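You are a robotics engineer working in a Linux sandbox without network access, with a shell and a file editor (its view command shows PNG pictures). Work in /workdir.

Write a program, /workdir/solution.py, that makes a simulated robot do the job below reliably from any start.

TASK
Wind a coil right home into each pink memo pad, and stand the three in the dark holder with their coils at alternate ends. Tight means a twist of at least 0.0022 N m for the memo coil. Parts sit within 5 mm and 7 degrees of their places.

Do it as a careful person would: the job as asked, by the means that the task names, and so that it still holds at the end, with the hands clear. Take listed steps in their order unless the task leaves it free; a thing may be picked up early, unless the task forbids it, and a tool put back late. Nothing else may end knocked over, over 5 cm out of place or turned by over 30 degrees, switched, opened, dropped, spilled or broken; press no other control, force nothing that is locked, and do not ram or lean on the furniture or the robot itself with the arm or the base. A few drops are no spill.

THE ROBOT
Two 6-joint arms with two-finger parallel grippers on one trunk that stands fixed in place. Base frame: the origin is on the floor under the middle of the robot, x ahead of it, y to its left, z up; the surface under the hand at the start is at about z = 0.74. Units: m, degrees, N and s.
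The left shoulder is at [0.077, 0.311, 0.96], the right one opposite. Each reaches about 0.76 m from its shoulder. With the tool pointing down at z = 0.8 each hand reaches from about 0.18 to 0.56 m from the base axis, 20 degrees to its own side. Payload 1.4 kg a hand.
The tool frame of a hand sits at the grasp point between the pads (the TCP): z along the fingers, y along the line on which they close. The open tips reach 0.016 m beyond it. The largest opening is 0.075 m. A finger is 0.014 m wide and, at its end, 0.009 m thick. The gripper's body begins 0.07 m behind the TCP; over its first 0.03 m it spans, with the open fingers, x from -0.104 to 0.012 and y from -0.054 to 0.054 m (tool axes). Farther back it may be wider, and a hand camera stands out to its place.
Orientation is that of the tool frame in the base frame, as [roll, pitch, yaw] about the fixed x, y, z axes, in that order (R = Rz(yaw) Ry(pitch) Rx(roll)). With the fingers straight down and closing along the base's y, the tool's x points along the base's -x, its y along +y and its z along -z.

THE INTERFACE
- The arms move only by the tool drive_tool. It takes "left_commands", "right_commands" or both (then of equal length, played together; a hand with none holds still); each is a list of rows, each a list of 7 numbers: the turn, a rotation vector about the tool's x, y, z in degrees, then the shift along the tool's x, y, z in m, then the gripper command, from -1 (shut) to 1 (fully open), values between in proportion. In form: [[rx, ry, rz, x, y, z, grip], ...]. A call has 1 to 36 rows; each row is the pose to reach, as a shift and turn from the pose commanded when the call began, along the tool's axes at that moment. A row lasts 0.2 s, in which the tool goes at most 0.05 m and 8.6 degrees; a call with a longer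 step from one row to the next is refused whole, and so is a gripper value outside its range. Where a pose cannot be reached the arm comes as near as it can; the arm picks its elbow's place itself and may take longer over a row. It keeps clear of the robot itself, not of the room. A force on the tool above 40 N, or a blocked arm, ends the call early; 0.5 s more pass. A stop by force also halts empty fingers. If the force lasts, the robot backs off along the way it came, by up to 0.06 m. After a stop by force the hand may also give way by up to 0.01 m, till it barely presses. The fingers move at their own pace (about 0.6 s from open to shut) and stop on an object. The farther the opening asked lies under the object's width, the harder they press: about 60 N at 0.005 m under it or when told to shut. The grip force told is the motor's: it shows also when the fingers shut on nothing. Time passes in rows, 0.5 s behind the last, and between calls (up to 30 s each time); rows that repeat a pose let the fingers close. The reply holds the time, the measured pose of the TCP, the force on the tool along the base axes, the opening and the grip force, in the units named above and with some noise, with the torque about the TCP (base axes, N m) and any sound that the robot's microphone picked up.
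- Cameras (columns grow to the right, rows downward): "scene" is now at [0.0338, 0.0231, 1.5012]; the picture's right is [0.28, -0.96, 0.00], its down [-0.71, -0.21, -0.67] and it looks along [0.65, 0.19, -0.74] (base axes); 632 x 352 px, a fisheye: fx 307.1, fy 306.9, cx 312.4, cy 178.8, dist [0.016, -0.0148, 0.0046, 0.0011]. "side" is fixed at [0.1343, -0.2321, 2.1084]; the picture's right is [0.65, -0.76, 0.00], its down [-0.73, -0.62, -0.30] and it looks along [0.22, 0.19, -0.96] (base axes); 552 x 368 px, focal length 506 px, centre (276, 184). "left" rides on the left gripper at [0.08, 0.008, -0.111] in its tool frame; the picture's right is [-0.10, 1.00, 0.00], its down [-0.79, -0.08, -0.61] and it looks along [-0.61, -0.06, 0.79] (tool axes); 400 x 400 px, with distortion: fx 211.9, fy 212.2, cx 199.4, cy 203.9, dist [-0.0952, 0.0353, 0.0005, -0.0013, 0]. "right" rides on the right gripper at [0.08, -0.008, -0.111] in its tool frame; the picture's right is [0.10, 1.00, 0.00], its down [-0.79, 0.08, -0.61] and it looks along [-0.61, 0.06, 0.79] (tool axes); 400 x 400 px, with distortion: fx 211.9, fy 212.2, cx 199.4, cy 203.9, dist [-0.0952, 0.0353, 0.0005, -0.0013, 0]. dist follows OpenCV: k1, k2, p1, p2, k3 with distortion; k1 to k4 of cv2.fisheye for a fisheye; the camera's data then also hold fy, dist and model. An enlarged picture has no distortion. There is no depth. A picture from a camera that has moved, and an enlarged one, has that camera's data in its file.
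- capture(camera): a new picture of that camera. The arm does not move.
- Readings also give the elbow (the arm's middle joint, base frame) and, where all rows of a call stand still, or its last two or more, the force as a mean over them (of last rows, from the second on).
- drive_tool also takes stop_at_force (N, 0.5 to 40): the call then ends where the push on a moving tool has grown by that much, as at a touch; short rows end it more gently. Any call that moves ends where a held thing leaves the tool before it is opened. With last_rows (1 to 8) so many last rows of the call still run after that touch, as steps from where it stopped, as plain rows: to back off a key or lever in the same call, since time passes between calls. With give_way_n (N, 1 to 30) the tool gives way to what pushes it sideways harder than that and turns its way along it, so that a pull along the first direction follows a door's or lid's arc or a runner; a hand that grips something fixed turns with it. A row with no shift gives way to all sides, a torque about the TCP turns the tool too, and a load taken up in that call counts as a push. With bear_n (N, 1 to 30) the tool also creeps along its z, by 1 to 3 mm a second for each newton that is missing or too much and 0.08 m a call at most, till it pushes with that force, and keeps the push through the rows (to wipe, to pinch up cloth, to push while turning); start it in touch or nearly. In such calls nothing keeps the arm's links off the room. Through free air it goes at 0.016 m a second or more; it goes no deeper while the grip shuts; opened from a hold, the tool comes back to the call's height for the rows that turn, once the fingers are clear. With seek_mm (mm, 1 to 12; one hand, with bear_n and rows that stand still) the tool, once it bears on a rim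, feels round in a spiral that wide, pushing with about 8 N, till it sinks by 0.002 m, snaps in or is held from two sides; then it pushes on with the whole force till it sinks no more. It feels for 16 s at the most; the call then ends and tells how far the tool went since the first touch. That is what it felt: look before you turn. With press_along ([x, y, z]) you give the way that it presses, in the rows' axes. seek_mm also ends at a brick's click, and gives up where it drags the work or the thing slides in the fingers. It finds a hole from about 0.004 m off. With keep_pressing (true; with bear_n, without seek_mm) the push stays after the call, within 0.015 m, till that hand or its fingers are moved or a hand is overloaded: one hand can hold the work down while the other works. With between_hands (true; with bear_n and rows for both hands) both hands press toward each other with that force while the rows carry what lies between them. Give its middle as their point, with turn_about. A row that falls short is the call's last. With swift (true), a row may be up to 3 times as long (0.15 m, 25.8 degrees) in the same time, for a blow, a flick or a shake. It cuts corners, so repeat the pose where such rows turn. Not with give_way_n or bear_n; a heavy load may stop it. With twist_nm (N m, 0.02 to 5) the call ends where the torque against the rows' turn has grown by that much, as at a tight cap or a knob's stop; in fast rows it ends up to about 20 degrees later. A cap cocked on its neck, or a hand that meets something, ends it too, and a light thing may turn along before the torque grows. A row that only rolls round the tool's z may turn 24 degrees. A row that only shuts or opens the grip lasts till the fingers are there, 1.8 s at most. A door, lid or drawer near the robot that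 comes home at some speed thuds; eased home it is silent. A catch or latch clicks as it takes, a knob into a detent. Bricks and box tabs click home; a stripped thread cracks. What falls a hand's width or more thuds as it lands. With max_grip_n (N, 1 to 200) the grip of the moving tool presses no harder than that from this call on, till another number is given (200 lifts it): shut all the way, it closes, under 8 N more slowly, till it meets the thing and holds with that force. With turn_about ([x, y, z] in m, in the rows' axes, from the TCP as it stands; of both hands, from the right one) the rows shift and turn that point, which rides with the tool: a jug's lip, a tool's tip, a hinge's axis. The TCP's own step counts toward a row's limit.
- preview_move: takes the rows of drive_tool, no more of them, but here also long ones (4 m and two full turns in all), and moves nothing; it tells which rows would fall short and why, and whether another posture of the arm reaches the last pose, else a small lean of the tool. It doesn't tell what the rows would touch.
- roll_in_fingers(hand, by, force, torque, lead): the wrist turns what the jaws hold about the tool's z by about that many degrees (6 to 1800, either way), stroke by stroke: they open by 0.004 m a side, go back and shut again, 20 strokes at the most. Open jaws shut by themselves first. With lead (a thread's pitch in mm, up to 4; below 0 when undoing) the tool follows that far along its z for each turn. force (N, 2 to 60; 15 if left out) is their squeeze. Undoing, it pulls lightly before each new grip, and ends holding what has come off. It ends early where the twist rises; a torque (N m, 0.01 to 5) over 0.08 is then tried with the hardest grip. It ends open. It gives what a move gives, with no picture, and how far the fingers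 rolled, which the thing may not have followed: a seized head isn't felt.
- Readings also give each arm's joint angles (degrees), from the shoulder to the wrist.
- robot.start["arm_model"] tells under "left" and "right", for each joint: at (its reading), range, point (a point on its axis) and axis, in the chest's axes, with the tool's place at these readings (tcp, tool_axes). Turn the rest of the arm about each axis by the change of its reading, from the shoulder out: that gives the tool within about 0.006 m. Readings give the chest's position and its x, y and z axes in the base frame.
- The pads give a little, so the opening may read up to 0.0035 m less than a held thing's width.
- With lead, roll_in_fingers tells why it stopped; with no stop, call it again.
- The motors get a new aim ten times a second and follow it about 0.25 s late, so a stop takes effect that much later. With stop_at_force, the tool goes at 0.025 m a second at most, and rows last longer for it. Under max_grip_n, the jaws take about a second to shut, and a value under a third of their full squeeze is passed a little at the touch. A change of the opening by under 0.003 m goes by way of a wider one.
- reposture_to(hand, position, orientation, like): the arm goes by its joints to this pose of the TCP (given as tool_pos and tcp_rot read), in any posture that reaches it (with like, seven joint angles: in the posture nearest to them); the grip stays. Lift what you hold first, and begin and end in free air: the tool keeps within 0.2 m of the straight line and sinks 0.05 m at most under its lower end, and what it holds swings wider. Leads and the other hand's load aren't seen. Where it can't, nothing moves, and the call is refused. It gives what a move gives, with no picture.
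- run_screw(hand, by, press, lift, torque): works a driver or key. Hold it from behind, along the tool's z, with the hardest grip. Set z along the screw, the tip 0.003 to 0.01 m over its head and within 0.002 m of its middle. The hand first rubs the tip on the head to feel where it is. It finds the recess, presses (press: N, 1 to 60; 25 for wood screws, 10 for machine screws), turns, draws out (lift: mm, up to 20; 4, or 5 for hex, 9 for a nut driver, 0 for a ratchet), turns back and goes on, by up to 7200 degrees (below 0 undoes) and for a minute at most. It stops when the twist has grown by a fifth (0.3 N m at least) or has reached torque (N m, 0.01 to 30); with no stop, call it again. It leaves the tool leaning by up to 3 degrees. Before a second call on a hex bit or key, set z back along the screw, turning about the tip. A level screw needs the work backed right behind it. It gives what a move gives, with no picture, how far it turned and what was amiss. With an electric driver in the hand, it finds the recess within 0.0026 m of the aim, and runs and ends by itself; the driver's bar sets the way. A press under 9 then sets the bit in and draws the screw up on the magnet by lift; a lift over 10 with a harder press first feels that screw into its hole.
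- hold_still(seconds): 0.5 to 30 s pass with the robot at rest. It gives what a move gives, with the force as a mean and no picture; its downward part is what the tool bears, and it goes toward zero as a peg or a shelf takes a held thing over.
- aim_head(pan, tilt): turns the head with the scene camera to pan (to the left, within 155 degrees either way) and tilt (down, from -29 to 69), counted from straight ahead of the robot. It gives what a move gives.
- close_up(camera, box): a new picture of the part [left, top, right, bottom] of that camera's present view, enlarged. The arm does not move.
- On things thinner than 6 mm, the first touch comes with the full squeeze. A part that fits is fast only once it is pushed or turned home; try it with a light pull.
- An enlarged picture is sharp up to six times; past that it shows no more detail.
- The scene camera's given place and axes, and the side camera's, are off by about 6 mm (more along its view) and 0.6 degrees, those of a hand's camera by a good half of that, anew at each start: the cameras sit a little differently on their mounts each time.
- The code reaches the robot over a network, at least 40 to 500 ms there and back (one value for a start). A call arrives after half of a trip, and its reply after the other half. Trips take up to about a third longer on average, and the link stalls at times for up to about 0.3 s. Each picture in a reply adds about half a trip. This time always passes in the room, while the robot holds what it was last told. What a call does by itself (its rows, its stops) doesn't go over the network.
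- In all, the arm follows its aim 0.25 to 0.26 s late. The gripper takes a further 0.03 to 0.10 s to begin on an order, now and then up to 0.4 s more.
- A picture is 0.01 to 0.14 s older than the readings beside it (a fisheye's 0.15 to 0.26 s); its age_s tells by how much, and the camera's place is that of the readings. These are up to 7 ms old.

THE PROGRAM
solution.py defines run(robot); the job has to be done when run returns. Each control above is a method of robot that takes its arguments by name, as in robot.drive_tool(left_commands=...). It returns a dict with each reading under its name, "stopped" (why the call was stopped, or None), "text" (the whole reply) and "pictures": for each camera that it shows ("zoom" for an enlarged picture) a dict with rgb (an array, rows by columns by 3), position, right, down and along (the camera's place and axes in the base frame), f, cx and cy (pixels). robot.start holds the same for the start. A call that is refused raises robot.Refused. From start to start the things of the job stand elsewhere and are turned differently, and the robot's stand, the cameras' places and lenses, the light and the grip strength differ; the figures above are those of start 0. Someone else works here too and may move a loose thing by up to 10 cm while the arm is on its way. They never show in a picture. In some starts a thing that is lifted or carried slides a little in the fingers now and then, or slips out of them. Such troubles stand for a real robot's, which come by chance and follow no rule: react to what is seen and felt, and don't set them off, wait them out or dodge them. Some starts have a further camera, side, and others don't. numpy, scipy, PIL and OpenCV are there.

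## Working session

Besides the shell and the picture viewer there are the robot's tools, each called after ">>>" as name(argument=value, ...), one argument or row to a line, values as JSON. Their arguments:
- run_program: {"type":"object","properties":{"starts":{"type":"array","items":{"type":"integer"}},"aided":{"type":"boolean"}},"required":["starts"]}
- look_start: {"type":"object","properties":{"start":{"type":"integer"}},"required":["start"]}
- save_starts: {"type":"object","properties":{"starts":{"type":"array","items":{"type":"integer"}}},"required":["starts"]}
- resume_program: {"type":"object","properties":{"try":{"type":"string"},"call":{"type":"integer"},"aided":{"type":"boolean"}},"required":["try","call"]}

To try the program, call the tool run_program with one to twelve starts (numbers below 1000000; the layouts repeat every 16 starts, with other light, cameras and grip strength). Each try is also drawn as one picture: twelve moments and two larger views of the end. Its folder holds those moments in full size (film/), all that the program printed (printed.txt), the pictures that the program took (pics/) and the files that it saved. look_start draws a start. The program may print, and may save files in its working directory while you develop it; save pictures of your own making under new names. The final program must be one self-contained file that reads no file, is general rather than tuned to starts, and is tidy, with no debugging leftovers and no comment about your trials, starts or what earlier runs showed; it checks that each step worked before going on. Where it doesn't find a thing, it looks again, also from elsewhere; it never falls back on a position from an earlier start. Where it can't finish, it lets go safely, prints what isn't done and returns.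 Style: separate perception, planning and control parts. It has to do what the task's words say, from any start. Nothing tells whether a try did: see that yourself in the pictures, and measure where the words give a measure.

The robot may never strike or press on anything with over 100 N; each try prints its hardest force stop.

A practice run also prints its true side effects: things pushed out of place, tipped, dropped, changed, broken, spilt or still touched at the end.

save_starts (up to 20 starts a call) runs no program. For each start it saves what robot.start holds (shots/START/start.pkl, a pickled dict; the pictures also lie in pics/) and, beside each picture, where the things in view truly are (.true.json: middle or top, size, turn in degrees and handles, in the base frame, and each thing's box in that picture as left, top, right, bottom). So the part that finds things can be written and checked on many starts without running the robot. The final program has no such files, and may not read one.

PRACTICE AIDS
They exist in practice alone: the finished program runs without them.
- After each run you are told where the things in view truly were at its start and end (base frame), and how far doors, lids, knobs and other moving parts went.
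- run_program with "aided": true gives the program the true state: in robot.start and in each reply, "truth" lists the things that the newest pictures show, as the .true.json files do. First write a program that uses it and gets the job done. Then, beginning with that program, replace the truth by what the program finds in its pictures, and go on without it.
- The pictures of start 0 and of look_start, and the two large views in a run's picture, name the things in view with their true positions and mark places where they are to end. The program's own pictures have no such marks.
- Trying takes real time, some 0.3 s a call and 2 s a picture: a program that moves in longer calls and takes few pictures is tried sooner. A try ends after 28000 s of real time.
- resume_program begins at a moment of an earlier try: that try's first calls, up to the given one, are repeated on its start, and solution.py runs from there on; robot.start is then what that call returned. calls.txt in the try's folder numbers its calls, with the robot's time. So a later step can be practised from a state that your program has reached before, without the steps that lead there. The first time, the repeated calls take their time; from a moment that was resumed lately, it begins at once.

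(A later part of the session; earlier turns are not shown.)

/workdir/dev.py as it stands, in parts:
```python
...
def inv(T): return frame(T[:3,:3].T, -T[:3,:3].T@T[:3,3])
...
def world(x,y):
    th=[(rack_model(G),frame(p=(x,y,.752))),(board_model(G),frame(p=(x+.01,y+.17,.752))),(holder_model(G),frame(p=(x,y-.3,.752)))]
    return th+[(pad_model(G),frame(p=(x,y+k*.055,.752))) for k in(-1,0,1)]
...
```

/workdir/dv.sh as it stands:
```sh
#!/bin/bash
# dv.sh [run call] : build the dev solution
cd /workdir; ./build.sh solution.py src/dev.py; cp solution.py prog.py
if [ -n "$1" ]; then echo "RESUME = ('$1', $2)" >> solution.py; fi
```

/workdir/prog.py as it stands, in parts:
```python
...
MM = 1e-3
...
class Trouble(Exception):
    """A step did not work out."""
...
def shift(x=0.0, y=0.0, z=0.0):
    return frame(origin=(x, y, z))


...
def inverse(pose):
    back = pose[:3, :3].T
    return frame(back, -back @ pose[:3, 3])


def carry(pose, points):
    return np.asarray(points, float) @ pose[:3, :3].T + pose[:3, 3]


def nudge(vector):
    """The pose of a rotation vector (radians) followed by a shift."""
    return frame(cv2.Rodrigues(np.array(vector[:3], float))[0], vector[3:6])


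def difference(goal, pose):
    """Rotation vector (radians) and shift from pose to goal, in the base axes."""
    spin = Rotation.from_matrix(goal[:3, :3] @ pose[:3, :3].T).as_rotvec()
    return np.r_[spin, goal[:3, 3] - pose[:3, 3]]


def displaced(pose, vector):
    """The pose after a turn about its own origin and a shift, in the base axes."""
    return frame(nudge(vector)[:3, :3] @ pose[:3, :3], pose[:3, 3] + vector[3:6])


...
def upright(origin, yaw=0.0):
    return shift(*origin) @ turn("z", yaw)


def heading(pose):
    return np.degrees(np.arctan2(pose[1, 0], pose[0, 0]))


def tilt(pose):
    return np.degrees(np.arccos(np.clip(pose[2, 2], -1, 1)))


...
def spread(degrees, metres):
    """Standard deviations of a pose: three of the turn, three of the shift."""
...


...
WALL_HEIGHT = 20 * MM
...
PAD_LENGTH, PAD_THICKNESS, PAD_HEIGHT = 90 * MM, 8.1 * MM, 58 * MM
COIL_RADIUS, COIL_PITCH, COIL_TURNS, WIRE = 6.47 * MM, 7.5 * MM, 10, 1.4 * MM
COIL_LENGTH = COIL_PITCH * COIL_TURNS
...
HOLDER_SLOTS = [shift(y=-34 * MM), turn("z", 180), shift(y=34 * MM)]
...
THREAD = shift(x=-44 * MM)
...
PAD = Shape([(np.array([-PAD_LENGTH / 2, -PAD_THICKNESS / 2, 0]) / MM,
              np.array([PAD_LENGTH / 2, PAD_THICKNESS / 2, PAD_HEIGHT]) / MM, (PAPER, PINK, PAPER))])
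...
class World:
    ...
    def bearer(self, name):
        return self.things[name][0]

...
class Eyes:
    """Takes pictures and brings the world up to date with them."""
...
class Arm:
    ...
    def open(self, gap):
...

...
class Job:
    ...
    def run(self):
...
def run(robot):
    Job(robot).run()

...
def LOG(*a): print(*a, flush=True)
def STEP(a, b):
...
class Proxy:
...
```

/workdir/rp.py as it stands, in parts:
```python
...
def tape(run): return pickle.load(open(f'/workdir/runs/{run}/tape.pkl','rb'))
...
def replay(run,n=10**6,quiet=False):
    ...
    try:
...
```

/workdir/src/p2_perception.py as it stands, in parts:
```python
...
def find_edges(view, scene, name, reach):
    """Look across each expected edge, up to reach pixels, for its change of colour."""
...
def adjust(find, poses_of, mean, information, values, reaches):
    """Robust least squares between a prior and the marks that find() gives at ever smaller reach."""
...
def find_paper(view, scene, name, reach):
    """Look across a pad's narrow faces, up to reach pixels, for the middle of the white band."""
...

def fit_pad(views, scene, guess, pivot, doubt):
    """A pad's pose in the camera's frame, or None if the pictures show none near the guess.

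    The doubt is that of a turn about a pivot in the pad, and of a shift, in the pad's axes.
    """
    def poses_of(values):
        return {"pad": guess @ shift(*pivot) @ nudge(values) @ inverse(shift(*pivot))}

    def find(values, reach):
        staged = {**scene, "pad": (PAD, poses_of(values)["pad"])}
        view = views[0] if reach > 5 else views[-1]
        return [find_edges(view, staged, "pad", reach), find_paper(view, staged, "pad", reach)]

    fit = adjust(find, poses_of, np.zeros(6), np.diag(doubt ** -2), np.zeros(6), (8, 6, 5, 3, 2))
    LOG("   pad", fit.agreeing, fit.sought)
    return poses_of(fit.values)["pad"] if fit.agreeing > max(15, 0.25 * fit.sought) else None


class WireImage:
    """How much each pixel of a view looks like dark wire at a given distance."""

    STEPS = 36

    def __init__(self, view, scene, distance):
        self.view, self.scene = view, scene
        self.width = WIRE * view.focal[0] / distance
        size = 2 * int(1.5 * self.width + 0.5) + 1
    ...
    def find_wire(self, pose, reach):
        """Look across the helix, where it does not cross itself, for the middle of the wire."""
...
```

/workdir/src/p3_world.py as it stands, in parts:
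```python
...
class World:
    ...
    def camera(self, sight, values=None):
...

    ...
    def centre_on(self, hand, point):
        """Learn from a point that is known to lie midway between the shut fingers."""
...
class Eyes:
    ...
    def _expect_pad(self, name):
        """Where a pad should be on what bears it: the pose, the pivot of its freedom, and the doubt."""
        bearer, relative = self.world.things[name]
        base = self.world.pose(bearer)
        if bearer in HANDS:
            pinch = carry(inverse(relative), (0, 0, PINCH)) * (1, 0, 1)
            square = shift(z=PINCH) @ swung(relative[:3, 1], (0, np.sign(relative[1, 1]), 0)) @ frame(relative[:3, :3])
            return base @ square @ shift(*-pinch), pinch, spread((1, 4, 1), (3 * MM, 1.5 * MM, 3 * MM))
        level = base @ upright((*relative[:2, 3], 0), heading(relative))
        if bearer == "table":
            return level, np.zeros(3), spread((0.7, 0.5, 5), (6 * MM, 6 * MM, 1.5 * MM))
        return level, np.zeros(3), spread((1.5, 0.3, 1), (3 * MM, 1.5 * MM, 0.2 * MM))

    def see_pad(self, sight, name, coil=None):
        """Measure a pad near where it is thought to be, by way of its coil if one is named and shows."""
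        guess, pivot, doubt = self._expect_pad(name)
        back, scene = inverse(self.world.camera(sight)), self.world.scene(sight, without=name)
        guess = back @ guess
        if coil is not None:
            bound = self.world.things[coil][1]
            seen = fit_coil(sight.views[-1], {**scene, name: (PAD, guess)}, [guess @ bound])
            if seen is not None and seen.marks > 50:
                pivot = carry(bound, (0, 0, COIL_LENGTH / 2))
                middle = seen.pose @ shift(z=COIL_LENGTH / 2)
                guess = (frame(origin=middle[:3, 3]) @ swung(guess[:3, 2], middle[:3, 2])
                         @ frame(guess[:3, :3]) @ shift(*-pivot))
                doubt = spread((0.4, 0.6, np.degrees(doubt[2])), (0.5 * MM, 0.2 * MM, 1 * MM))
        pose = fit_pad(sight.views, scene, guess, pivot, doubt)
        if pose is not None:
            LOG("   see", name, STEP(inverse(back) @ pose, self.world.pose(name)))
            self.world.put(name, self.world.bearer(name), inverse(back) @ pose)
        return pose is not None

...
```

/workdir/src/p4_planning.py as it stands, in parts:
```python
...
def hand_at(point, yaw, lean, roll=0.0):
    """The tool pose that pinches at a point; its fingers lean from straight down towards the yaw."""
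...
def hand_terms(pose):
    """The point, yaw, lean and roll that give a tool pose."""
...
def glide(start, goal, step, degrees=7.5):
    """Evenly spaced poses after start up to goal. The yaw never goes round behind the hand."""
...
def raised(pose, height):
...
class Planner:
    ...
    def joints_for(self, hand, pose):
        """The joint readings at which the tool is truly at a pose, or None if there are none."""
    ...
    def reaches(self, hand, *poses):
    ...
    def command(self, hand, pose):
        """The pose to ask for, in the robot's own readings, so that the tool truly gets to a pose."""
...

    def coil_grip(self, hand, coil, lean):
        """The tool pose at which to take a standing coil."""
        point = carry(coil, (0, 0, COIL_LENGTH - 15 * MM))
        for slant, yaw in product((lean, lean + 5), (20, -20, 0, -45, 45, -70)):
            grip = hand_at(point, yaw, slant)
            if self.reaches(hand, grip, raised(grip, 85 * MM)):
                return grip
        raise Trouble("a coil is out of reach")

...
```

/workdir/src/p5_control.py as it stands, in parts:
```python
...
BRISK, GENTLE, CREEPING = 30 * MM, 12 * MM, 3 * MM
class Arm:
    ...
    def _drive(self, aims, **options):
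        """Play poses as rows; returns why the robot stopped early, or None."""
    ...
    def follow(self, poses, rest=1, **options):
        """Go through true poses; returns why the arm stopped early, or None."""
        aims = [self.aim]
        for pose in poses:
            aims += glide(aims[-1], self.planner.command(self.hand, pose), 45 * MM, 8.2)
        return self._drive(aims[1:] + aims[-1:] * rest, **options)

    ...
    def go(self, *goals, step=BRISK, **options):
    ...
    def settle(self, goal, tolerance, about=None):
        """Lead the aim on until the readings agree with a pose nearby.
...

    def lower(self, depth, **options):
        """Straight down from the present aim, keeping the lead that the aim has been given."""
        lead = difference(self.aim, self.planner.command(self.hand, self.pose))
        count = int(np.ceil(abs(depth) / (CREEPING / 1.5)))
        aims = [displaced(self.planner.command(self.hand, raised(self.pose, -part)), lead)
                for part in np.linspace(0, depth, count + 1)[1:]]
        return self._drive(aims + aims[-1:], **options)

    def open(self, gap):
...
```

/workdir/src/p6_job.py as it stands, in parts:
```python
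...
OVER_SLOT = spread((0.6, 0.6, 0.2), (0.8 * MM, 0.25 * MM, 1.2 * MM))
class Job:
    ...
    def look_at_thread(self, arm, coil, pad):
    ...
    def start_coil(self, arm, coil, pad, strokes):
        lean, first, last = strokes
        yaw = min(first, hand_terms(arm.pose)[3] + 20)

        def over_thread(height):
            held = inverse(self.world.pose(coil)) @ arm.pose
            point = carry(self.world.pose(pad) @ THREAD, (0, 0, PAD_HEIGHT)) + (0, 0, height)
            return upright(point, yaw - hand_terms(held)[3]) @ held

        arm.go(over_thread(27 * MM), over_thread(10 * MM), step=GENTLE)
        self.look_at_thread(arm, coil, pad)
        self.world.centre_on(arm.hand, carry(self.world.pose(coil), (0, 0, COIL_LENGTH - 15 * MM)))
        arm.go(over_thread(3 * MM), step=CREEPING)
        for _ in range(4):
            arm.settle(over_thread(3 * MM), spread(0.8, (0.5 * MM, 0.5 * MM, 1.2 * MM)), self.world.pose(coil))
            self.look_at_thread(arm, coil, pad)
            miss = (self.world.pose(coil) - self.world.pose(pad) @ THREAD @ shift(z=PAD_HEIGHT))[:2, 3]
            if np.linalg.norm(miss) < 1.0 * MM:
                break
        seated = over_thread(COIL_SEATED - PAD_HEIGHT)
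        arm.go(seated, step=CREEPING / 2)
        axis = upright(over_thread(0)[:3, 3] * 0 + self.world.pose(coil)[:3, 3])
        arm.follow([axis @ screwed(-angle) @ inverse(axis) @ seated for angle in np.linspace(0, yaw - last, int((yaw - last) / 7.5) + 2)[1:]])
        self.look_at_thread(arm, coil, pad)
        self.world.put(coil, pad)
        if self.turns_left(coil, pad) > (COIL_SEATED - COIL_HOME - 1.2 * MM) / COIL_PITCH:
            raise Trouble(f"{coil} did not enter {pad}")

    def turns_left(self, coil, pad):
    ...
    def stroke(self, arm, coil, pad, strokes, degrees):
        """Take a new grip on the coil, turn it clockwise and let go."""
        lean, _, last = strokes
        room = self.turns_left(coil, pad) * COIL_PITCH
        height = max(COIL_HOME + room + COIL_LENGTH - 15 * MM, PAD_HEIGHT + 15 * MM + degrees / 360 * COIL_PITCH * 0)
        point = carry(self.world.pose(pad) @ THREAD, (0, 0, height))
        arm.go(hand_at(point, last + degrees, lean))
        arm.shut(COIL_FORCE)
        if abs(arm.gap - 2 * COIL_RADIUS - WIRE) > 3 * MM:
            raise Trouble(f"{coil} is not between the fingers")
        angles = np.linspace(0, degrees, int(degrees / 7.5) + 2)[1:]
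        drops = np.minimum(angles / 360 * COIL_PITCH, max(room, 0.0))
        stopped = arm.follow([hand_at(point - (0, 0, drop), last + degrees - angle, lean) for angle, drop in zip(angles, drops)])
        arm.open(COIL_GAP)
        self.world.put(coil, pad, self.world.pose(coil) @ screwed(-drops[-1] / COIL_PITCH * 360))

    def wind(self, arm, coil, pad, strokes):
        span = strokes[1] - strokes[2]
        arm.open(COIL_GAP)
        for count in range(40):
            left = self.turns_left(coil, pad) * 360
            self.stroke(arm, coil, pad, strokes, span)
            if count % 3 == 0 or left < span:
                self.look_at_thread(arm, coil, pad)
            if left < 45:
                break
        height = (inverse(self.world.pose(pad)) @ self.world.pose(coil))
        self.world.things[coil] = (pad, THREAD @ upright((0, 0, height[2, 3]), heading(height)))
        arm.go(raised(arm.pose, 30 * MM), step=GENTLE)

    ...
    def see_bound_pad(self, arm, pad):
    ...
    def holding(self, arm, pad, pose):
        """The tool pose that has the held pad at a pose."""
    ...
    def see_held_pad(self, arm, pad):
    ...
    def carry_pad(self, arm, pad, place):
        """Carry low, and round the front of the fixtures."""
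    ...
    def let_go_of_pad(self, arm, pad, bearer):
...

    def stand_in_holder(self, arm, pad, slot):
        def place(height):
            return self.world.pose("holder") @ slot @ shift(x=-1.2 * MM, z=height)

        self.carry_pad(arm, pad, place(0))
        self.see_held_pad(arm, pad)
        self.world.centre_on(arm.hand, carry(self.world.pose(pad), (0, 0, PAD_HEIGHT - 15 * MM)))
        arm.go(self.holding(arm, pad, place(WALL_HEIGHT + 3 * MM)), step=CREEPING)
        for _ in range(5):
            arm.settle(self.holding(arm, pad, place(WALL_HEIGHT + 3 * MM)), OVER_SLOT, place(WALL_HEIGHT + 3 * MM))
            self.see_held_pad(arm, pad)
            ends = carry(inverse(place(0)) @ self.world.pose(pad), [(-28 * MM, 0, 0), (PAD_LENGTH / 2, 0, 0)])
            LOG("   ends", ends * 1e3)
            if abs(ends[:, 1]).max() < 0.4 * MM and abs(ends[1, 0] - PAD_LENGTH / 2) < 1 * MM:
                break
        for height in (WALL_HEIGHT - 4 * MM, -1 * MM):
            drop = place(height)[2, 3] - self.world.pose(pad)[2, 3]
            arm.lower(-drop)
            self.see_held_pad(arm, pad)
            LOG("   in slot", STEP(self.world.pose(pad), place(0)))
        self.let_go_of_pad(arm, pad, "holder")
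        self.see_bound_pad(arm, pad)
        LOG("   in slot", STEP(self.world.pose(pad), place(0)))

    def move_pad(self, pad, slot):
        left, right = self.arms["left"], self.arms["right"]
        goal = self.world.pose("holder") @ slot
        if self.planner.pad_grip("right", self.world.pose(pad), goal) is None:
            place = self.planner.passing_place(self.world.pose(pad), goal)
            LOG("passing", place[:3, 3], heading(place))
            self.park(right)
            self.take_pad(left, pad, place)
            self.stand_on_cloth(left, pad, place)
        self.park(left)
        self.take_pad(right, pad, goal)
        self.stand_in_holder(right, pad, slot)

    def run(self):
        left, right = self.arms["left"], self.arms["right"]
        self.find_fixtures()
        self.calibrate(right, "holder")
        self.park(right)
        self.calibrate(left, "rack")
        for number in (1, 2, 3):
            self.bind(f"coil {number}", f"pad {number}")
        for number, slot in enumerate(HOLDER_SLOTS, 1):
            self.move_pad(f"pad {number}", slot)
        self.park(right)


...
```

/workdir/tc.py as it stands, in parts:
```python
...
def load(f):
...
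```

View /tmp/m1.png

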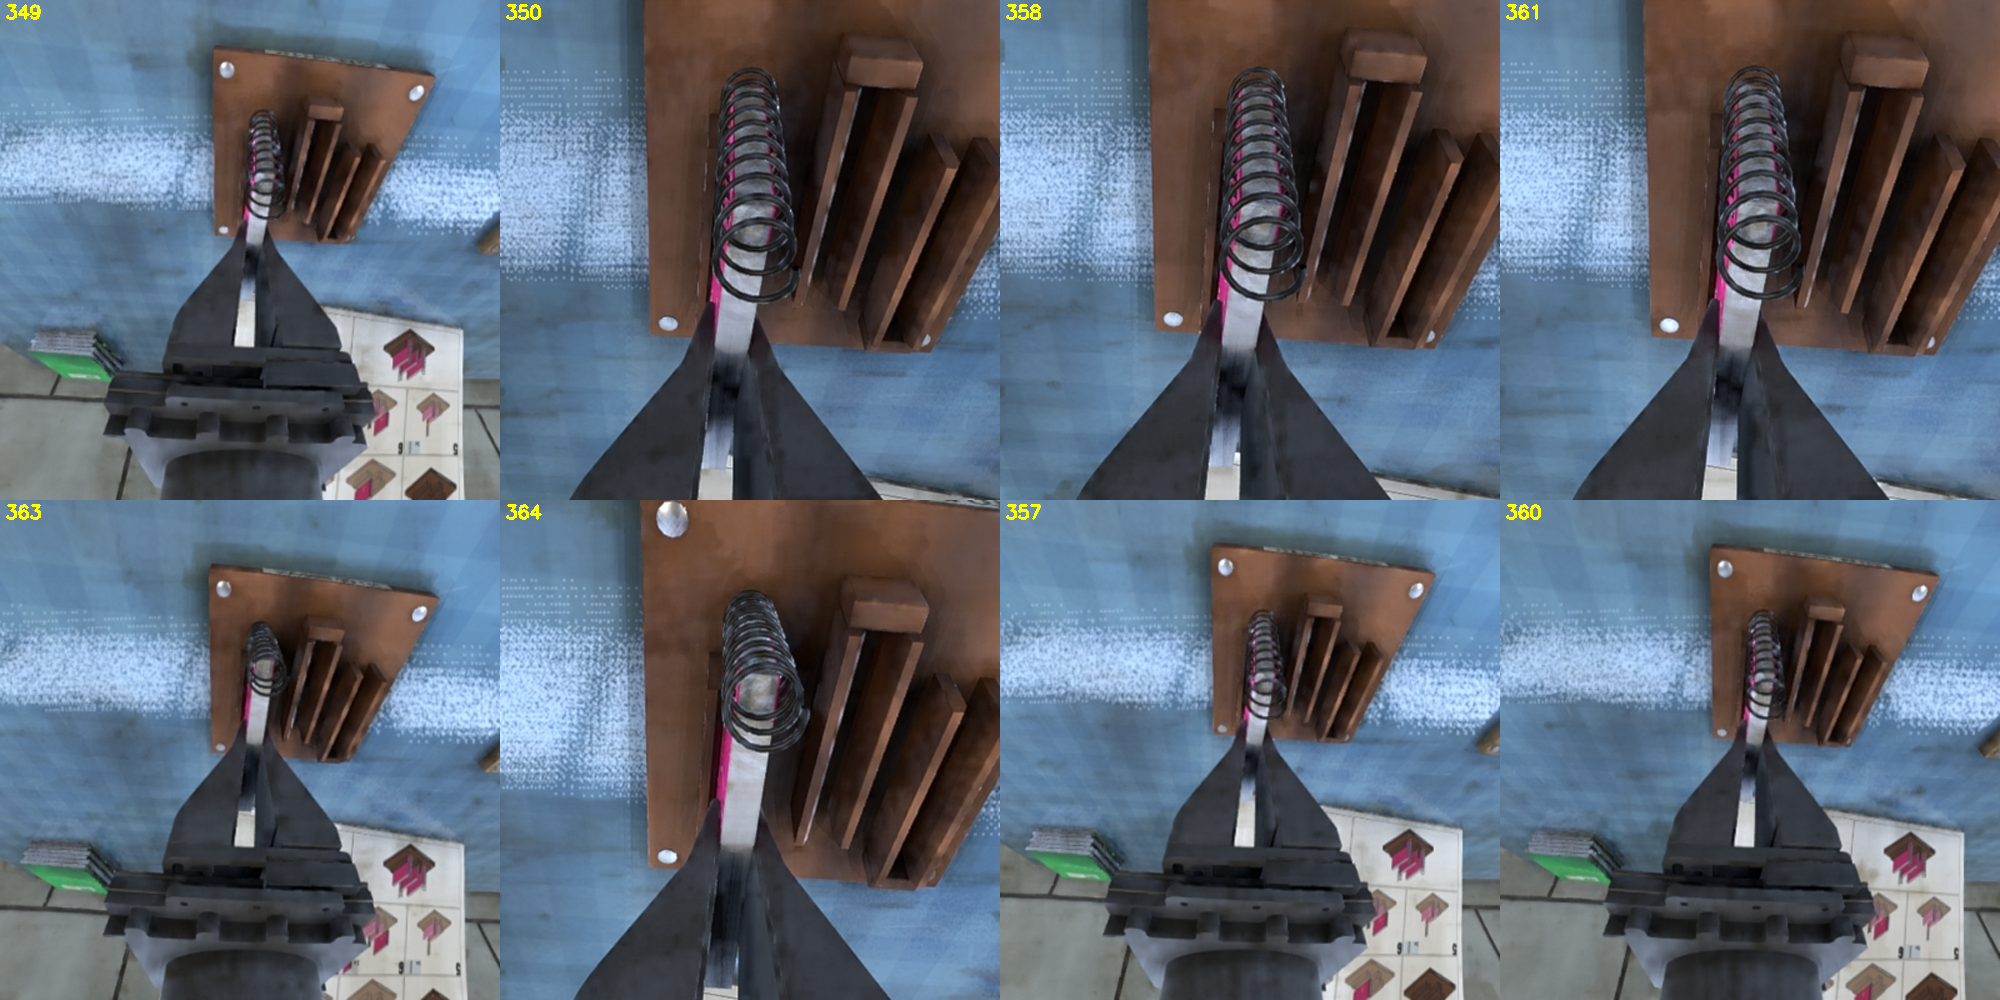

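```bash
cd /workdir; cp -r src src_017; python3 - <<'EOF'
import re
p='src/p2_perception.py'; s=open(p).read()
a=s.index('def fit_pad('); b=s.index('class WireImage')
s=s[:a]+s[b:]
s+='''

def fit_pad(views, scene, guess, pivot, doubt, bound=None):
    """A pad's pose in the camera's frame, or None if the pictures show none near the guess.

    The doubt is that of a turn about a pivot in the pad, and of a shift, in the pad's axes.
    If the pad has a coil in it, bound is the coil's pose in the pad.
    """
    def poses_of(values):
        pose = guess @ shift(*pivot) @ nudge(values) @ inverse(shift(*pivot))
        return {"pad": pose} if bound is None else {"pad": pose, "coil": pose @ bound}

    image = None if bound is None else WireImage(views[-1], scene, (guess @ bound @ shift(z=COIL_LENGTH / 2))[2, 3])

    def find(values, reach):
        poses = poses_of(values)
        staged = {**scene, "pad": (PAD, poses["pad"])}
        view = views[0] if reach > 5 else views[-1]
        marks = [find_edges(view, staged, "pad", reach), find_paper(view, staged, "pad", reach)]
        if image is not None:
            image.scene = staged
            marks.append(image.find_wire(poses["coil"], min(reach, 4)))
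        LOG("      marks", [(len(m.points), m.sought) for m in marks]) if reach == 2 else None
        return marks

    fit = adjust(find, poses_of, np.zeros(6), np.diag(doubt ** -2), np.zeros(6), (8, 6, 5, 3, 2))
    LOG("   pad", fit.agreeing, fit.sought, "sd", np.sqrt(np.diag(np.linalg.inv(fit.information))) * [57, 57, 57, 1e3, 1e3, 1e3])
    return poses_of(fit.values)["pad"] if fit.agreeing > max(15, 0.25 * fit.sought) else None
'''
open(p,'w').write(s)
p='src/p3_world.py'; s=open(p).read()
a=s.index('    def see_pad('); b=s.index('        if pose is not None:\n            LOG("   see", name, STEP(inverse(back)')
s=s[:a]+'''    def see_pad(self, sight, name, coil=None):
        """Measure a pad near where it is thought to be, together with the coil in it if one is named."""
        guess, pivot, doubt = self._expect_pad(name)
        back, scene = inverse(self.world.camera(sight)), self.world.scene(sight, without=name)
        bound = None if coil is None else self.world.things[coil][1]
        pose = fit_pad(sight.views, scene, back @ guess, pivot, doubt, bound)
'''+s[b:]
open(p,'w').write(s)
EOF
./dv.sh; cat > tq.py <<'EOF'
import sys,io,contextlib
from rp import *
buf=io.StringIO()
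with contextlib.redirect_stdout(buf):
    try: replay(sys.argv[1])
    except Exception as e: print("EXC",e)
t=buf.getvalue()
i=t.find(sys.argv[2])
print("\n".join(l[:170] for l in t[i:].splitlines() if not any(k in l for k in ("drive","settle","replay","capture"))))
EOF
time python3 tq.py 017_start10 "take pad 1"
```

```text
take pad 1 left [ 0.    0.    0.04 -0.   10.    0.  ]
      #313 close_up {'camera': 'left', 'box': [113, 49, 268, 204]}
        truth  pad [0.466, 0.125, 0.781] y-1.0 t0 f0.752;  pad [0.466, 0.18, 0.781] y-1.0 t0 f0.752;  pad [0.466, 0.235, 0.781] y-1.0 t0 f0.752; coil [0.422, 0.126, 0.792
   observe left 330 428 deg [0.25 0.12 0.11] mm [-0.16  0.73 -0.59]
      marks [(40, 89), (66, 95), (76, 76)]
   pad 179 260 sd [0.18 0.09 0.07 0.11 0.18 0.17]
   see pad 1 deg [-0.21  0.01  0.05] mm [-0.14  0.63  0.05]
      #321 close_up {'camera': 'left', 'box': [96, 68, 284, 256]}
        truth  pad [0.299, 0.02, 0.774] y-60.0 t1 f0.745;  pad [0.466, 0.18, 0.781] y-1.0 t0 f0.752;  pad [0.466, 0.235, 0.781] y-1.0 t0 f0.752; coil [0.277, 0.058, 0.785
   observe left 68 76 deg [0.37 0.06 0.16] mm [-0.4   2.35 -0.92]
      marks [(6, 51), (43, 95), (84, 85)]
   pad 128 231 sd [0.12 0.28 0.09 0.32 0.08 0.72]
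   see pad 1 deg [-0.12  0.21 -0.37] mm [-0.51  0.38  0.39]
EXC the left arm was stopped: it fell short
real	1m13.348s
user	1m11.909s
sys	0m1.677s
```

```bash
cd /workdir; cat src_017/p[1-9]_*.py src_017/dev.py > old17.py; cat > snap.py <<'EOF'
import old17 as o, pickle, io, contextlib, copy
t=pickle.load(open('runs/017_start10/tape.pkl','rb'))
p=o.Proxy(None,t,10**6); j=o.Job(p); out=[]
orig=o.Eyes.see_pad
def sp(self,sight,name,coil=None):
    if coil is not None: out.append((len(p._out)-1,sight,copy.deepcopy(self.world),name,coil))
    return orig(self,sight,name,coil)
o.Eyes.see_pad=sp
try:
    with contextlib.redirect_stdout(io.StringIO()): j.run()
except BaseException as e: print(repr(e))
pickle.dump(out,open('/tmp/snap17.pkl','wb')); print([x[0] for x in out])
EOF
python3 snap.py; cat > ts2.py <<'EOF'
import sys,pickle,prog
sys.modules['old17']=prog
from prog import *
S=pickle.load(open('/tmp/snap17.pkl','rb'))
first=None
for i,sight,w,name,coil in S:
    print('#',i,w.bearer(name))
    if w.bearer(name)=='right':
        first=first or w.things[name]
        w.things[name]=first
    e=Eyes(None,w); e.see_pad(sight,name,coil)
    print('     pose',w.pose(name)[:3,3]*1e3,heading(w.pose(name)),tilt(w.pose(name)), 'in holder',(inverse(w.pose('holder'))@w.pose(name))[:3,3]*1e3)
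EOF
python3 ts2.py
```

```text
Trouble('the right arm was stopped: it fell short')
[313, 321, 330, 335, 341, 346, 350, 354, 358, 361, 364]
# 313 rack
      marks [(40, 89), (66, 95), (76, 76)]
   pad 179 260 sd [0.18 0.09 0.07 0.11 0.18 0.17]
   see pad 1 deg [-0.21  0.01  0.05] mm [-0.14  0.63  0.05]
     pose [466.96 129.46 753.12] -0.13512521226445814 0.5097360923674411 in holder [  1.1  244.28  -0.02]
# 321 left
      marks [(6, 51), (42, 95), (82, 84)]
   pad 125 230 sd [0.12 0.29 0.1  0.33 0.08 0.75]
   see pad 1 deg [-0.09  0.29 -0.33] mm [-0.31 -0.1   0.09]
     pose [300.88  22.95 747.61] -59.97535084414104 0.07228242235525999 in holder [-165.9   139.95   -5.12]
# 330 table
      marks [(26, 57), (70, 95), (55, 75)]
   pad 146 227 sd [0.16 0.23 0.07 0.19 0.15 1.01]
   see pad 1 deg [-0.98 -0.04  0.25] mm [-0.08 -1.   -2.79]
     pose [301.59  19.95 738.8 ] -59.653273103247734 1.0311303962866558 in holder [-165.11  136.96  -14.03]
# 335 table
      marks [(32, 100), (59, 95), (64, 65)]
   pad 152 260 sd [0.18 0.11 0.07 0.17 0.19 0.33]
   see pad 1 deg [0.23 0.17 0.22] mm [ 0.01 -0.54 -0.69]
     pose [301.65  19.62 742.14] -59.3676799564638 0.6533569604238023 in holder [-165.43  136.29  -10.68]
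# 341 right
      marks [(18, 56), (42, 87), (66, 66)]
   pad 121 209 sd [0.14 0.25 0.12 0.32 0.11 0.76]
   see pad 1 deg [-0.01 -0.39  0.09] mm [-0.04  0.5   0.87]
     pose [ 468.3  -147.44  785.63] 0.8001981790147021 0.6074476637634294 in holder [ -1.47 -33.38  32.91]
# 346 right
      marks [(19, 56), (50, 90), (51, 53)]
   pad 113 199 sd [0.14 0.26 0.11 0.31 0.1  0.75]
   see pad 1 deg [-0.1  -0.05  0.13] mm [ 0.08  0.65 -0.2 ]
     pose [ 468.7  -147.72  774.17] 0.9717991430732816 0.39151913905851093 in holder [ -1.22 -33.76  21.57]
# 350 right
      marks [(22, 56), (43, 88), (53, 54)]
   pad 112 198 sd [0.13 0.24 0.12 0.3  0.1  0.71]
   see pad 1 deg [ 0.16 -0.13 -0.2 ] mm [-0.07  0.8   0.31]
     pose [ 470.83 -148.41  774.52] 0.19146896523693643 1.6073910763259067 in holder [  0.73 -34.58  21.97]
# 354 right
      marks [(15, 57), (49, 88), (45, 48)]
   pad 107 193 sd [0.15 0.32 0.12 0.32 0.1  0.82]
   see pad 1 deg [-0.35 -0.63  0.01] mm [-0.04  0.22  1.42]
     pose [ 472.65 -148.5   776.92] 0.1894474689026741 3.218124943731418 in holder [  2.38 -34.8   24.38]
# 358 right
      marks [(23, 56), (43, 88), (53, 57)]
   pad 114 201 sd [0.13 0.26 0.13 0.31 0.11 0.74]
   see pad 1 deg [ 0.25 -0.13 -0.09] mm [0.1  0.93 0.21]
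     pose [ 472.59 -147.11  774.3 ] 0.47906566730418554 1.65579572929337 in holder [  2.25 -33.46  21.76]
# 361 right
      marks [(20, 56), (50, 89), (47, 52)]
   pad 111 197 sd [0.13 0.28 0.12 0.32 0.1  0.78]
   see pad 1 deg [ 0.15 -0.18  0.08] mm [0.19 0.89 0.2 ]
     pose [ 472.78 -147.12  769.68] 0.6692697571269193 1.6651656281359044 in holder [  2.39 -33.49  17.15]
# 364 right
      marks [(13, 49), (37, 87), (13, 38)]
   pad 55 174 sd [0.15 0.25 0.15 0.47 0.14 1.02]
   see pad 1 deg [ 1.51 -1.46  0.06] mm [2.29 2.07 0.16]
     pose [ 467.83 -146.22  759.58] 0.9501821294672368 2.606205106170097 in holder [ -2.3  -32.24   7.24]
```

```bash
cd /workdir; python3 - <<'EOF'
p='src/p5_control.py'; s=open(p).read()
s=s.replace('''        aims = [self.aim]
        for pose in poses:
            aims += glide(aims[-1], self.planner.command(self.hand, pose), 45 * MM, 8.2)
''','''        aims = [self.aim]
        for pose in [pose for pose in poses[:-1] if self.planner.joints_for(self.hand, pose) is not None] + poses[-1:]:
            aims += glide(aims[-1], self.planner.command(self.hand, pose), 45 * MM, 8.2)
''')
s=s.replace('''    def lower(self, depth, **options):
        """Straight down from the present aim, keeping the lead that the aim has been given."""
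        lead = difference(self.aim, self.planner.command(self.hand, self.pose))
        count = int(np.ceil(abs(depth) / (CREEPING / 1.5)))
        aims = [displaced(self.planner.command(self.hand, raised(self.pose, -part)), lead)
                for part in np.linspace(0, depth, count + 1)[1:]]
        return self._drive(aims + aims[-1:], **options)
''','''    def creep(self, way):
        """A short straight move of the aim, which keeps the lead that it has been given."""
        start = self.planner.command(self.hand, self.pose)
        step = difference(self.planner.command(self.hand, shift(*way) @ self.pose), start)
        count = int(np.ceil(np.linalg.norm(way) / (2 * MM)))
        aims = [displaced(self.aim, part * step) for part in np.linspace(0, 1, count + 1)[1:]]
        return self._drive(aims + aims[-1:] * 2)
''')
open(p,'w').write(s)

p='src/p4_planning.py'; s=open(p).read()
s=s.replace('''    def coil_grip(self''','''    def entry_yaw(self, hand, thread, strokes):
        """The yaw at which to bring a coil over a thread."""
        lean, first, last = strokes
        point = carry(thread, (0, 0, PAD_HEIGHT + COIL_LENGTH + 5 * MM))
        for yaw in range(min(first, 40), last + 80, -10):
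            if self.reaches(hand, hand_at(point, yaw, lean)):
                return yaw
        return min(first, last + 90)

    def coil_grip(self''')
open(p,'w').write(s)

p='src/p6_job.py'; s=open(p).read()
s=s.replace("yaw = min(first, hand_terms(arm.pose)[3] + 20)","yaw = self.planner.entry_yaw(arm.hand, self.world.pose(pad) @ THREAD, strokes)")
s=s.replace("arm.go(over_thread(27 * MM), over_thread(10 * MM), step=GENTLE)","arm.go(over_thread(18 * MM), over_thread(10 * MM), step=GENTLE)")
s=s.replace("upright(over_thread(0)[:3, 3] * 0 + self.world.pose(coil)[:3, 3])","upright(self.world.pose(coil)[:3, 3])")
s=s.replace(" + degrees / 360 * COIL_PITCH * 0)",")")
a=s.index("        for count in range(40):"); b=s.index("        height = (inverse(self.world.pose(pad))")
s=s[:a]+'''        for count in range(60):
            before = self.turns_left(coil, pad) * 360
            self.stroke(arm, coil, pad, strokes, span)
            if count % 3 == 0 or before < 2 * span:
                self.look_at_thread(arm, coil, pad)
            after = self.turns_left(coil, pad) * 360
            LOG("   wind", round(before), round(after), span)
            if after < 100 and before - after < span - 70:
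                break
'''+s[b:]
a=s.index("    def stand_in_holder("); b=s.index("    def move_pad(")
s=s[:a]+'''    def align_over_slot(self, arm, pad, slot):
        for _ in range(5):
            place = self.world.pose("holder") @ slot @ shift(x=-6 * MM, z=WALL_HEIGHT + 4 * MM)
            arm.settle(self.holding(arm, pad, place), OVER_SLOT, place)
            self.see_held_pad(arm, pad)
            ends = carry(inverse(self.world.pose("holder") @ slot) @ self.world.pose(pad),
                         [(-22 * MM, 0, 0), (PAD_LENGTH / 2, 0, 0)])
            LOG("   ends", (ends * 1e3).ravel())
            if abs(ends[:, 1]).max() < 0.4 * MM and ends[1, 0] < PAD_LENGTH / 2 - 3 * MM:
                break

    def stand_in_holder(self, arm, pad, slot):
        def offset():
            return (inverse(self.world.pose("holder") @ slot) @ self.world.pose(pad))[:3, 3]

        def over_slot():
            return self.holding(arm, pad, self.world.pose("holder") @ slot @ shift(x=-6 * MM, z=WALL_HEIGHT + 4 * MM))

        self.carry_pad(arm, pad, self.world.pose("holder") @ slot @ shift(x=-6 * MM))
        self.see_held_pad(arm, pad)
        self.world.centre_on(arm.hand, carry(self.world.pose(pad), (0, 0, PAD_HEIGHT - 15 * MM)))
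        for aside in (0, 0, 0.6, -0.6, 1.2, -1.2):
            arm.go(over_slot(), step=CREEPING)
            self.align_over_slot(arm, pad, slot @ shift(y=aside * MM))
            arm.creep((0, 0, WALL_HEIGHT - 8 * MM - offset()[2]))
            LOG("   entry", offset() * 1e3)
            if offset()[2] < WALL_HEIGHT - 3 * MM:
                break
        else:
            raise Trouble(f"{pad} does not go into its slot")
        self.see_held_pad(arm, pad)
        axes = (self.world.pose("holder") @ slot)[:3, :3]
        arm.creep(axes @ (-1.5 * MM - offset()[0], 0, 3 * MM - offset()[2]))
        self.see_held_pad(arm, pad)
        LOG("   low", offset() * 1e3)
        arm.creep(axes @ (0, 0, -2 * MM - offset()[2]))
        LOG("   down", offset() * 1e3)
        self.let_go_of_pad(arm, pad, "holder")
        self.see_bound_pad(arm, pad)
        LOG("   in slot", STEP(self.world.pose(pad), self.world.pose("holder") @ slot))

'''+s[b:]
s=s.replace('''        for number, slot in enumerate(HOLDER_SLOTS, 1):
            self.move_pad(f"pad {number}", slot)''','''        for number in (1, 3, 2):
            self.move_pad(f"pad {number}", HOLDER_SLOTS[number - 1])''')
open(p,'w').write(s)
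p='src/p3_world.py'; s=open(p).read()
s=s.replace("spread((1, 4, 1), (3 * MM, 1.5 * MM, 3 * MM))","spread((1, 2, 1), (2 * MM, 1.5 * MM, 1.5 * MM))")
open(p,'w').write(s)
EOF
./dv.sh; python3 -c "import prog"; nproc; free -g
```

```text
2
               total        used        free      shared  buff/cache   available
Mem:               3           0           3           0           0           3
Swap:              0           0           0
```

>>> run_program(
  starts=[0,1,2,3,4,5,6,7,8,9,10,11],
  aided=true,
)

```text
start 0: the program ran to its end; ended at 1127 s after 514 calls; force stops 0; side effects: none; picture: runs/018_start0/film.png
truly, at the start (base frame, m): punched memo pad middle [0.515, -0.025, 0.781], turned 0.0 degrees; punched memo pad middle [0.515, 0.03, 0.781], turned 0.0 degrees; punched memo pad middle [0.515, 0.085, 0.781], turned 0.0 degrees; memo coil middle [0.475, 0.2, 0.79], turned -90.0 degrees; memo coil middle [0.525, 0.2, 0.79], turned -90.0 degrees; memo coil middle [0.575, 0.2, 0.79], turned -90.0 degrees
truly, at the end (base frame, m): punched memo pad middle [0.512, -0.305, 0.781], turned 0.0 degrees; punched memo pad middle [0.516, -0.271, 0.781], turned 180.0 degrees; punched memo pad middle [0.513, -0.236, 0.781], turned 0.0 degrees; memo coil middle [0.468, -0.305, 0.792], turned -78.0 degrees; memo coil middle [0.56, -0.271, 0.792], turned 111.0 degrees; memo coil middle [0.469, -0.236, 0.792], turned -70.0 degrees
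-0.63  0.9   1.79] [-0.4, -0.5, 0.8] 0.0077 
   entry [-6.74 -0.04 13.83]
      #504 capture {'camera': 'right'}
      #505 close_up {'camera': 'right', 'box': [100, 76, 304, 280]}
        truth  pad [0.512, -0.305, 0.781] y0.0 t0 f0.752;  pad [0.522, -0.271, 0.795] y180.0 t0 f0.766;  pad [0.513, -0.236, 0.781] y0.0 t0 f0.752; coil [0.468, -0.305, 0.792] y-78.0 t0 f0.754; coil [0.566, -0.271, 0.806] y111.0 t0 f0.768; coil [0.469, -0.236, 0.792] y-70.0 t0 f0.754
   observe right 177 271 deg [ 0.05 -0.12  0.04] mm [0.27 0.67 0.22]
      marks [(34, 57), (71, 95), (26, 26)]
   pad 130 178 sd [0.11 0.39 0.09 0.21 0.07 0.21]
   see pad 2 deg [ 0.08  0.15 -0.  ] mm [0.03 0.06 0.1 ]
      drive right 9 deg [ 0.21  0.1  -0.1 ] mm [-0.93  0.67 -0.41] [2.1, 0.3, 1.2] 0.0077 
      #507 capture {'camera': 'right'}
      #508 close_up {'camera': 'right', 'box': [99, 77, 303, 280]}
        truth  pad [0.512, -0.305, 0.781] y0.0 t0 f0.752;  pad [0.516, -0.271, 0.781] y180.0 t1 f0.752;  pad [0.513, -0.236, 0.781] y0.0 t0 f0.752; coil [0.468, -0.305, 0.792] y-78.0 t0 f0.754; coil [0.56, -0.271, 0.792] y111.0 t1 f0.754; coil [0.469, -0.236, 0.792] y-70.0 t0 f0.754
   observe right 164 284 deg [ 0.02 -0.06  0.02] mm [0.21 0.3  0.13]
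      marks [(32, 33), (62, 86), (23, 23)]
   pad 115 142 sd [0.18 0.44 0.09 0.59 0.1  0.52]
   see pad 2 deg [-0.09  0.32  0.05] mm [-0.44 -0.13  0.35]
   low [-0.54  0.52  0.82]
      drive right 4 deg [0.31 0.1  0.01] mm [-1.14  0.87  1.91] [1.6, 0.1, 4.6] 0.0077 
   down [-0.33  0.05  0.36]
      drive right 2 deg [ 0.01  0.19 -0.04] mm [-1.44  0.67  1.51] [0.5, -0.3, 0.4] 0.0219 
      drive right 11 deg [-0.   0.1  0.1] mm [-0.77  1.01 -2.07] [0.3, 0.2, 0.1] 0.0219 
      #512 capture {'camera': 'right'}
      #513 close_up {'camera': 'right', 'box': [114, 59, 282, 226]}
        truth  pad [0.512, -0.305, 0.781] y0.0 t0 f0.752;  pad [0.516, -0.271, 0.781] y180.0 t0 f0.752;  pad [0.513, -0.236, 0.781] y0.0 t0 f0.752; coil [0.468, -0.305, 0.792] y-78.0 t0 f0.754; coil [0.56, -0.271, 0.792] y111.0 t0 f0.754; coil [0.469, -0.236, 0.792] y-70.0 t0 f0.754
   observe right 272 372 deg [-0.03 -0.   -0.18] mm [ 0.06 -0.72  0.01]
      marks [(66, 92), (81, 88), (63, 66)]
   pad 207 246 sd [0.15 0.27 0.06 0.26 0.14 0.19]
   see pad 2 deg [-0.41 -0.36 -0.1 ] mm [ 1.08 -0.09 -0.31]
   in slot deg [ 0.03 -0.04 -0.04] mm [ 1.41 -0.13  0.05]
      drive right 15 deg [ 0.2  -0.07  0.01] mm [ 1.19  1.19 -1.12] [-0.4, 0.6, 0.1] 0.0219 
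calls 515 real 873 s

start 1: the program ran to its end; ended at 1303 s after 533 calls; force stops 0; side effects: none; picture: runs/018_start1/film.png
truly, at the start (base frame, m): punched memo pad middle [0.515, -0.025, 0.781], turned 0.0 degrees; punched memo pad middle [0.515, 0.03, 0.781], turned 0.0 degrees; punched memo pad middle [0.515, 0.085, 0.781], turned 0.0 degrees; memo coil middle [0.475, 0.2, 0.79], turned -90.0 degrees; memo coil middle [0.525, 0.2, 0.79], turned -90.0 degrees; memo coil middle [0.575, 0.2, 0.79], turned -90.0 degrees
truly, at the end (base frame, m): punched memo pad middle [0.513, -0.304, 0.781], turned 0.0 degrees; punched memo pad middle [0.516, -0.271, 0.781], turned -180.0 degrees; punched memo pad middle [0.513, -0.236, 0.781], turned 0.0 degrees; memo coil middle [0.469, -0.304, 0.792], turned -75.0 degrees; memo coil middle [0.56, -0.271, 0.792], turned 113.0 degrees; memo coil middle [0.469, -0.236, 0.792], turned -69.0 degrees
0.07  1.81] [-0.2, -0.1, 0.6] 0.0077 
   entry [-4.82  0.72 12.96]
      #523 capture {'camera': 'right'}
      #524 close_up {'camera': 'right', 'box': [98, 80, 301, 284]}
        truth  pad [0.513, -0.304, 0.781] y0.0 t0 f0.752;  pad [0.52, -0.271, 0.794] y180.0 t0 f0.765;  pad [0.513, -0.236, 0.781] y0.0 t0 f0.752; coil [0.469, -0.304, 0.792] y-75.0 t0 f0.754; coil [0.564, -0.271, 0.806] y113.0 t0 f0.768; coil [0.469, -0.236, 0.792] y-69.0 t0 f0.754
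   observe right 164 284 deg [ 0.09 -0.04 -0.01] mm [ 0.17 -0.03  0.24]
      marks [(37, 56), (71, 95), (27, 29)]
   pad 135 180 sd [0.1  0.38 0.08 0.21 0.06 0.19]
   see pad 2 deg [ 0.01 -0.06 -0.05] mm [ 0.21 -0.03 -0.02]
      drive right 8 deg [0.1  0.03 0.02] mm [-0.15 -0.23  0.92] [0.5, -0.3, -0.5] 0.0077 
      #526 capture {'camera': 'right'}
      #527 close_up {'camera': 'right', 'box': [98, 81, 301, 285]}
        truth  pad [0.513, -0.304, 0.781] y0.0 t0 f0.752;  pad [0.516, -0.271, 0.783] y180.0 t0 f0.753;  pad [0.513, -0.236, 0.781] y0.0 t0 f0.752; coil [0.469, -0.304, 0.792] y-75.0 t0 f0.754; coil [0.56, -0.271, 0.794] y113.0 t0 f0.756; coil [0.469, -0.236, 0.792] y-69.0 t0 f0.754
   observe right 171 303 deg [ 0.05 -0.05 -0.01] mm [ 0.24 -0.03 -0.01]
      marks [(27, 34), (61, 88), (28, 28)]
   pad 115 150 sd [0.16 0.39 0.1  0.56 0.09 0.41]
   see pad 2 deg [-0.06 -0.24  0.05] mm [-0.1  -0.04  0.07]
   low [-1.53  0.6   1.9 ]
      drive right 4 deg [0.1  0.13 0.02] mm [-0.31  0.47  2.42] [-1.0, 0.8, 2.7] 0.0076 
   down [-1.32  0.03 -0.56]
      drive right 2 deg [0.1  0.23 0.02] mm [-0.31  0.37  1.02] [-0.5, 0.0, 0.2] 0.0216 
      drive right 11 deg [ 0.1  -0.1   0.02] mm [ 0.07 -0.38 -1.24] [-2.2, 0.0, 0.2] 0.0216 
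      #531 capture {'camera': 'right'}
      #532 close_up {'camera': 'right', 'box': [115, 60, 284, 228]}
        truth  pad [0.513, -0.304, 0.781] y0.0 t0 f0.752;  pad [0.516, -0.271, 0.781] y-180.0 t0 f0.752;  pad [0.513, -0.236, 0.781] y0.0 t0 f0.752; coil [0.469, -0.304, 0.792] y-75.0 t0 f0.754; coil [0.56, -0.271, 0.792] y113.0 t0 f0.754; coil [0.469, -0.236, 0.792] y-69.0 t0 f0.754
   observe right 269 389 deg [ 0.02  0.07 -0.03] mm [-0.26  0.18  0.16]
      marks [(62, 69), (80, 88), (68, 71)]
   pad 207 228 sd [0.15 0.26 0.06 0.25 0.15 0.19]
   see pad 2 deg [-0.26  0.3  -0.03] mm [ 0.23 -0.51  0.58]
   in slot deg [-0.1   0.06 -0.06] mm [ 1.56 -0.55  0.02]
      drive right 14 deg [ 0.05 -0.18 -0.15] mm [1.38 0.83 1.05] [1.0, -0.5, -0.1] 0.0216 
calls 534 real 940 s

start 2: the program ran to its end; ended at 1279 s after 471 calls; force stops 0; side effects: none; picture: runs/018_start2/film.png
truly, at the start (base frame, m): punched memo pad middle [0.515, 0.025, 0.781], turned 0.0 degrees; punched memo pad middle [0.515, 0.08, 0.781], turned 0.0 degrees; punched memo pad middle [0.515, 0.135, 0.781], turned 0.0 degrees; memo coil middle [0.475, 0.25, 0.79], turned -90.0 degrees; memo coil middle [0.525, 0.25, 0.79], turned -90.0 degrees; memo coil middle [0.575, 0.25, 0.79], turned -90.0 degrees
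truly, at the end (base frame, m): punched memo pad middle [0.513, -0.254, 0.781], turned 0.0 degrees; punched memo pad middle [0.352, 0.022, 0.769], turned -80.0 degrees; punched memo pad middle [0.513, -0.186, 0.781], turned 0.0 degrees; memo coil middle [0.469, -0.254, 0.792], turned -64.0 degrees; memo coil middle [0.345, 0.066, 0.78], turned -144.0 degrees; memo coil middle [0.469, -0.186, 0.792], turned -70.0 degrees
 deg [ 1.98 -0.53  0.73] mm [ 1.42  6.89 10.32] [0.2, -0.9, 21.2] 0.0068 
      settle [ 0.1  -0.4   0.29] [-1.13 -0.27  1.76]
      drive left 2 deg [0.37 0.1  0.  ] mm [-0.06  0.76  0.98] [-1.5, 2.3, 20.9] 0.0068 
      settle [ 0.1  -0.5   0.29] [-0.91 -0.41  1.62]
      drive left 2 deg [ 0.63  0.07 -0.08] mm [-0.6   1.33  1.88] [-1.1, 2.0, 24.3] 0.0068 
      settle [ 0.19 -0.4   0.19] [-0.79  0.24  1.5 ]
      drive left 2 deg [ 0.47 -0.18 -0.04] mm [-0.6   2.45  2.62] [-0.6, 0.9, 25.5] 0.0068 
      settle [0.39 0.1  0.19] [-1.14 -0.06  1.37]
      drive left 2 deg [ 0.4  -0.3  -0.02] mm [-0.95  3.28  3.11] [-1.7, 1.9, 27.0] 0.0068 
      drive left 4 deg [0.3  0.03 0.11] mm [-0.56  1.09  4.99] [-2.2, 3.7, 29.2] 0.0068 
      drive left 2 deg [-1.49  0.57 -0.38] mm [-1.26 -5.11 -8.21] [-0.5, 0.9, -0.1] 0.0219 
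      drive left 9 deg [-1.77  0.45 -0.39] mm [ -1.    -4.52 -10.  ] [-0.2, 0.6, 0.2] 0.0219 
      #469 capture {'camera': 'left'}
      #470 close_up {'camera': 'left', 'box': [92, 28, 279, 214]}
        truth  pad [0.513, -0.254, 0.781] y0.0 t0 f0.752;  pad [0.352, 0.022, 0.769] y-80.0 t0 f0.74;  pad [0.513, -0.186, 0.781] y0.0 t0 f0.752; coil [0.469, -0.254, 0.792] y-64.0 t0 f0.754; coil [0.345, 0.066, 0.78] y-144.0 t0 f0.742; coil [0.469, -0.186, 0.792] y-70.0 t0 f0.754
   observe left 94 98 deg [ 0.23 -0.05 -0.32] mm [ 0.16  0.07 -0.38]
      marks [(42, 91), (46, 95), (64, 65)]
   pad 148 251 sd [0.12 0.11 0.08 0.14 0.11 0.3 ]
   see pad 2 deg [-0.31  0.23 -1.17] mm [ 1.65 -0.59 -2.53]
      drive left 20 deg [-1.75  0.39 -0.54] mm [  6.05   0.66 -23.48] [-1.3, -0.2, -0.8] 0.0219 
Traceback (most recent call last):
  File "solution.py", line 1441, in run
    try: _run(p)
         ~~~~^^^
  File "solution.py", line 1389, in run
    Job(robot).run()
    ~~~~~~~~~~~~~~^^
  File "solution.py", line 1384, in run
    self.move_pad(f"pad {number}", HOLDER_SLOTS[number - 1])
    ~~~~~~~~~~~~~^^^^^^^^^^^^^^^^^^^^^^^^^^^^^^^^^^^^^^^^^^^
  File "solution.py", line 1371, in move_pad
    self.park(left)
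    ~~~~~~~~~^^^^^^
  File "solution.py", line 1137, in park
    self.travel(arm, self.planner.parking(arm.hand))
    ~~~~~~~~~~~^^^^^^^^^^^^^^^^^^^^^^^^^^^^^^^^^^^^^
  File "solution.py", line 1134, in travel
    arm.go(rise, drop, goal)
    ~~~~~~^^^^^^^^^^^^^^^^^^
  File "solution.py", line 1077, in go
    raise Trouble(f"the {self.hand} arm was stopped: {stopped}")
<run_path>.Trouble: the left arm was stopped: it fell short

calls 472 real 880 s

start 3: the program ran to its end; ended at 1206 s after 487 calls; force stops 0; side effects: none; picture: runs/018_start3/film.png
truly, at the start (base frame, m): punched memo pad middle [0.515, 0.075, 0.781], turned 0.0 degrees; punched memo pad middle [0.515, 0.13, 0.781], turned 0.0 degrees; punched memo pad middle [0.515, 0.185, 0.781], turned 0.0 degrees; memo coil middle [0.475, 0.3, 0.79], turned -90.0 degrees; memo coil middle [0.525, 0.3, 0.79], turned -90.0 degrees; memo coil middle [0.575, 0.3, 0.79], turned -90.0 degrees
truly, at the end (base frame, m): punched memo pad middle [0.51, -0.204, 0.781], turned 0.0 degrees; punched memo pad middle [0.516, -0.171, 0.781], turned 180.0 degrees; punched memo pad middle [0.512, -0.136, 0.781], turned 0.0 degrees; memo coil middle [0.466, -0.204, 0.792], turned -69.0 degrees; memo coil middle [0.56, -0.171, 0.792], turned 110.0 degrees; memo coil middle [0.468, -0.135, 0.792], turned -70.0 degrees
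m [ 0.28 -0.8   0.22] [-0.7, 0.1, 0.7] 0.0076 
   entry [-6.63  0.61 13.33]
      #477 capture {'camera': 'right'}
      #478 close_up {'camera': 'right', 'box': [95, 87, 292, 284]}
        truth  pad [0.51, -0.204, 0.781] y0.0 t0 f0.752;  pad [0.522, -0.171, 0.794] y-180.0 t1 f0.765;  pad [0.512, -0.136, 0.781] y0.0 t0 f0.752; coil [0.466, -0.204, 0.792] y-69.0 t0 f0.754; coil [0.566, -0.17, 0.807] y110.0 t1 f0.768; coil [0.468, -0.135, 0.792] y-70.0 t0 f0.754
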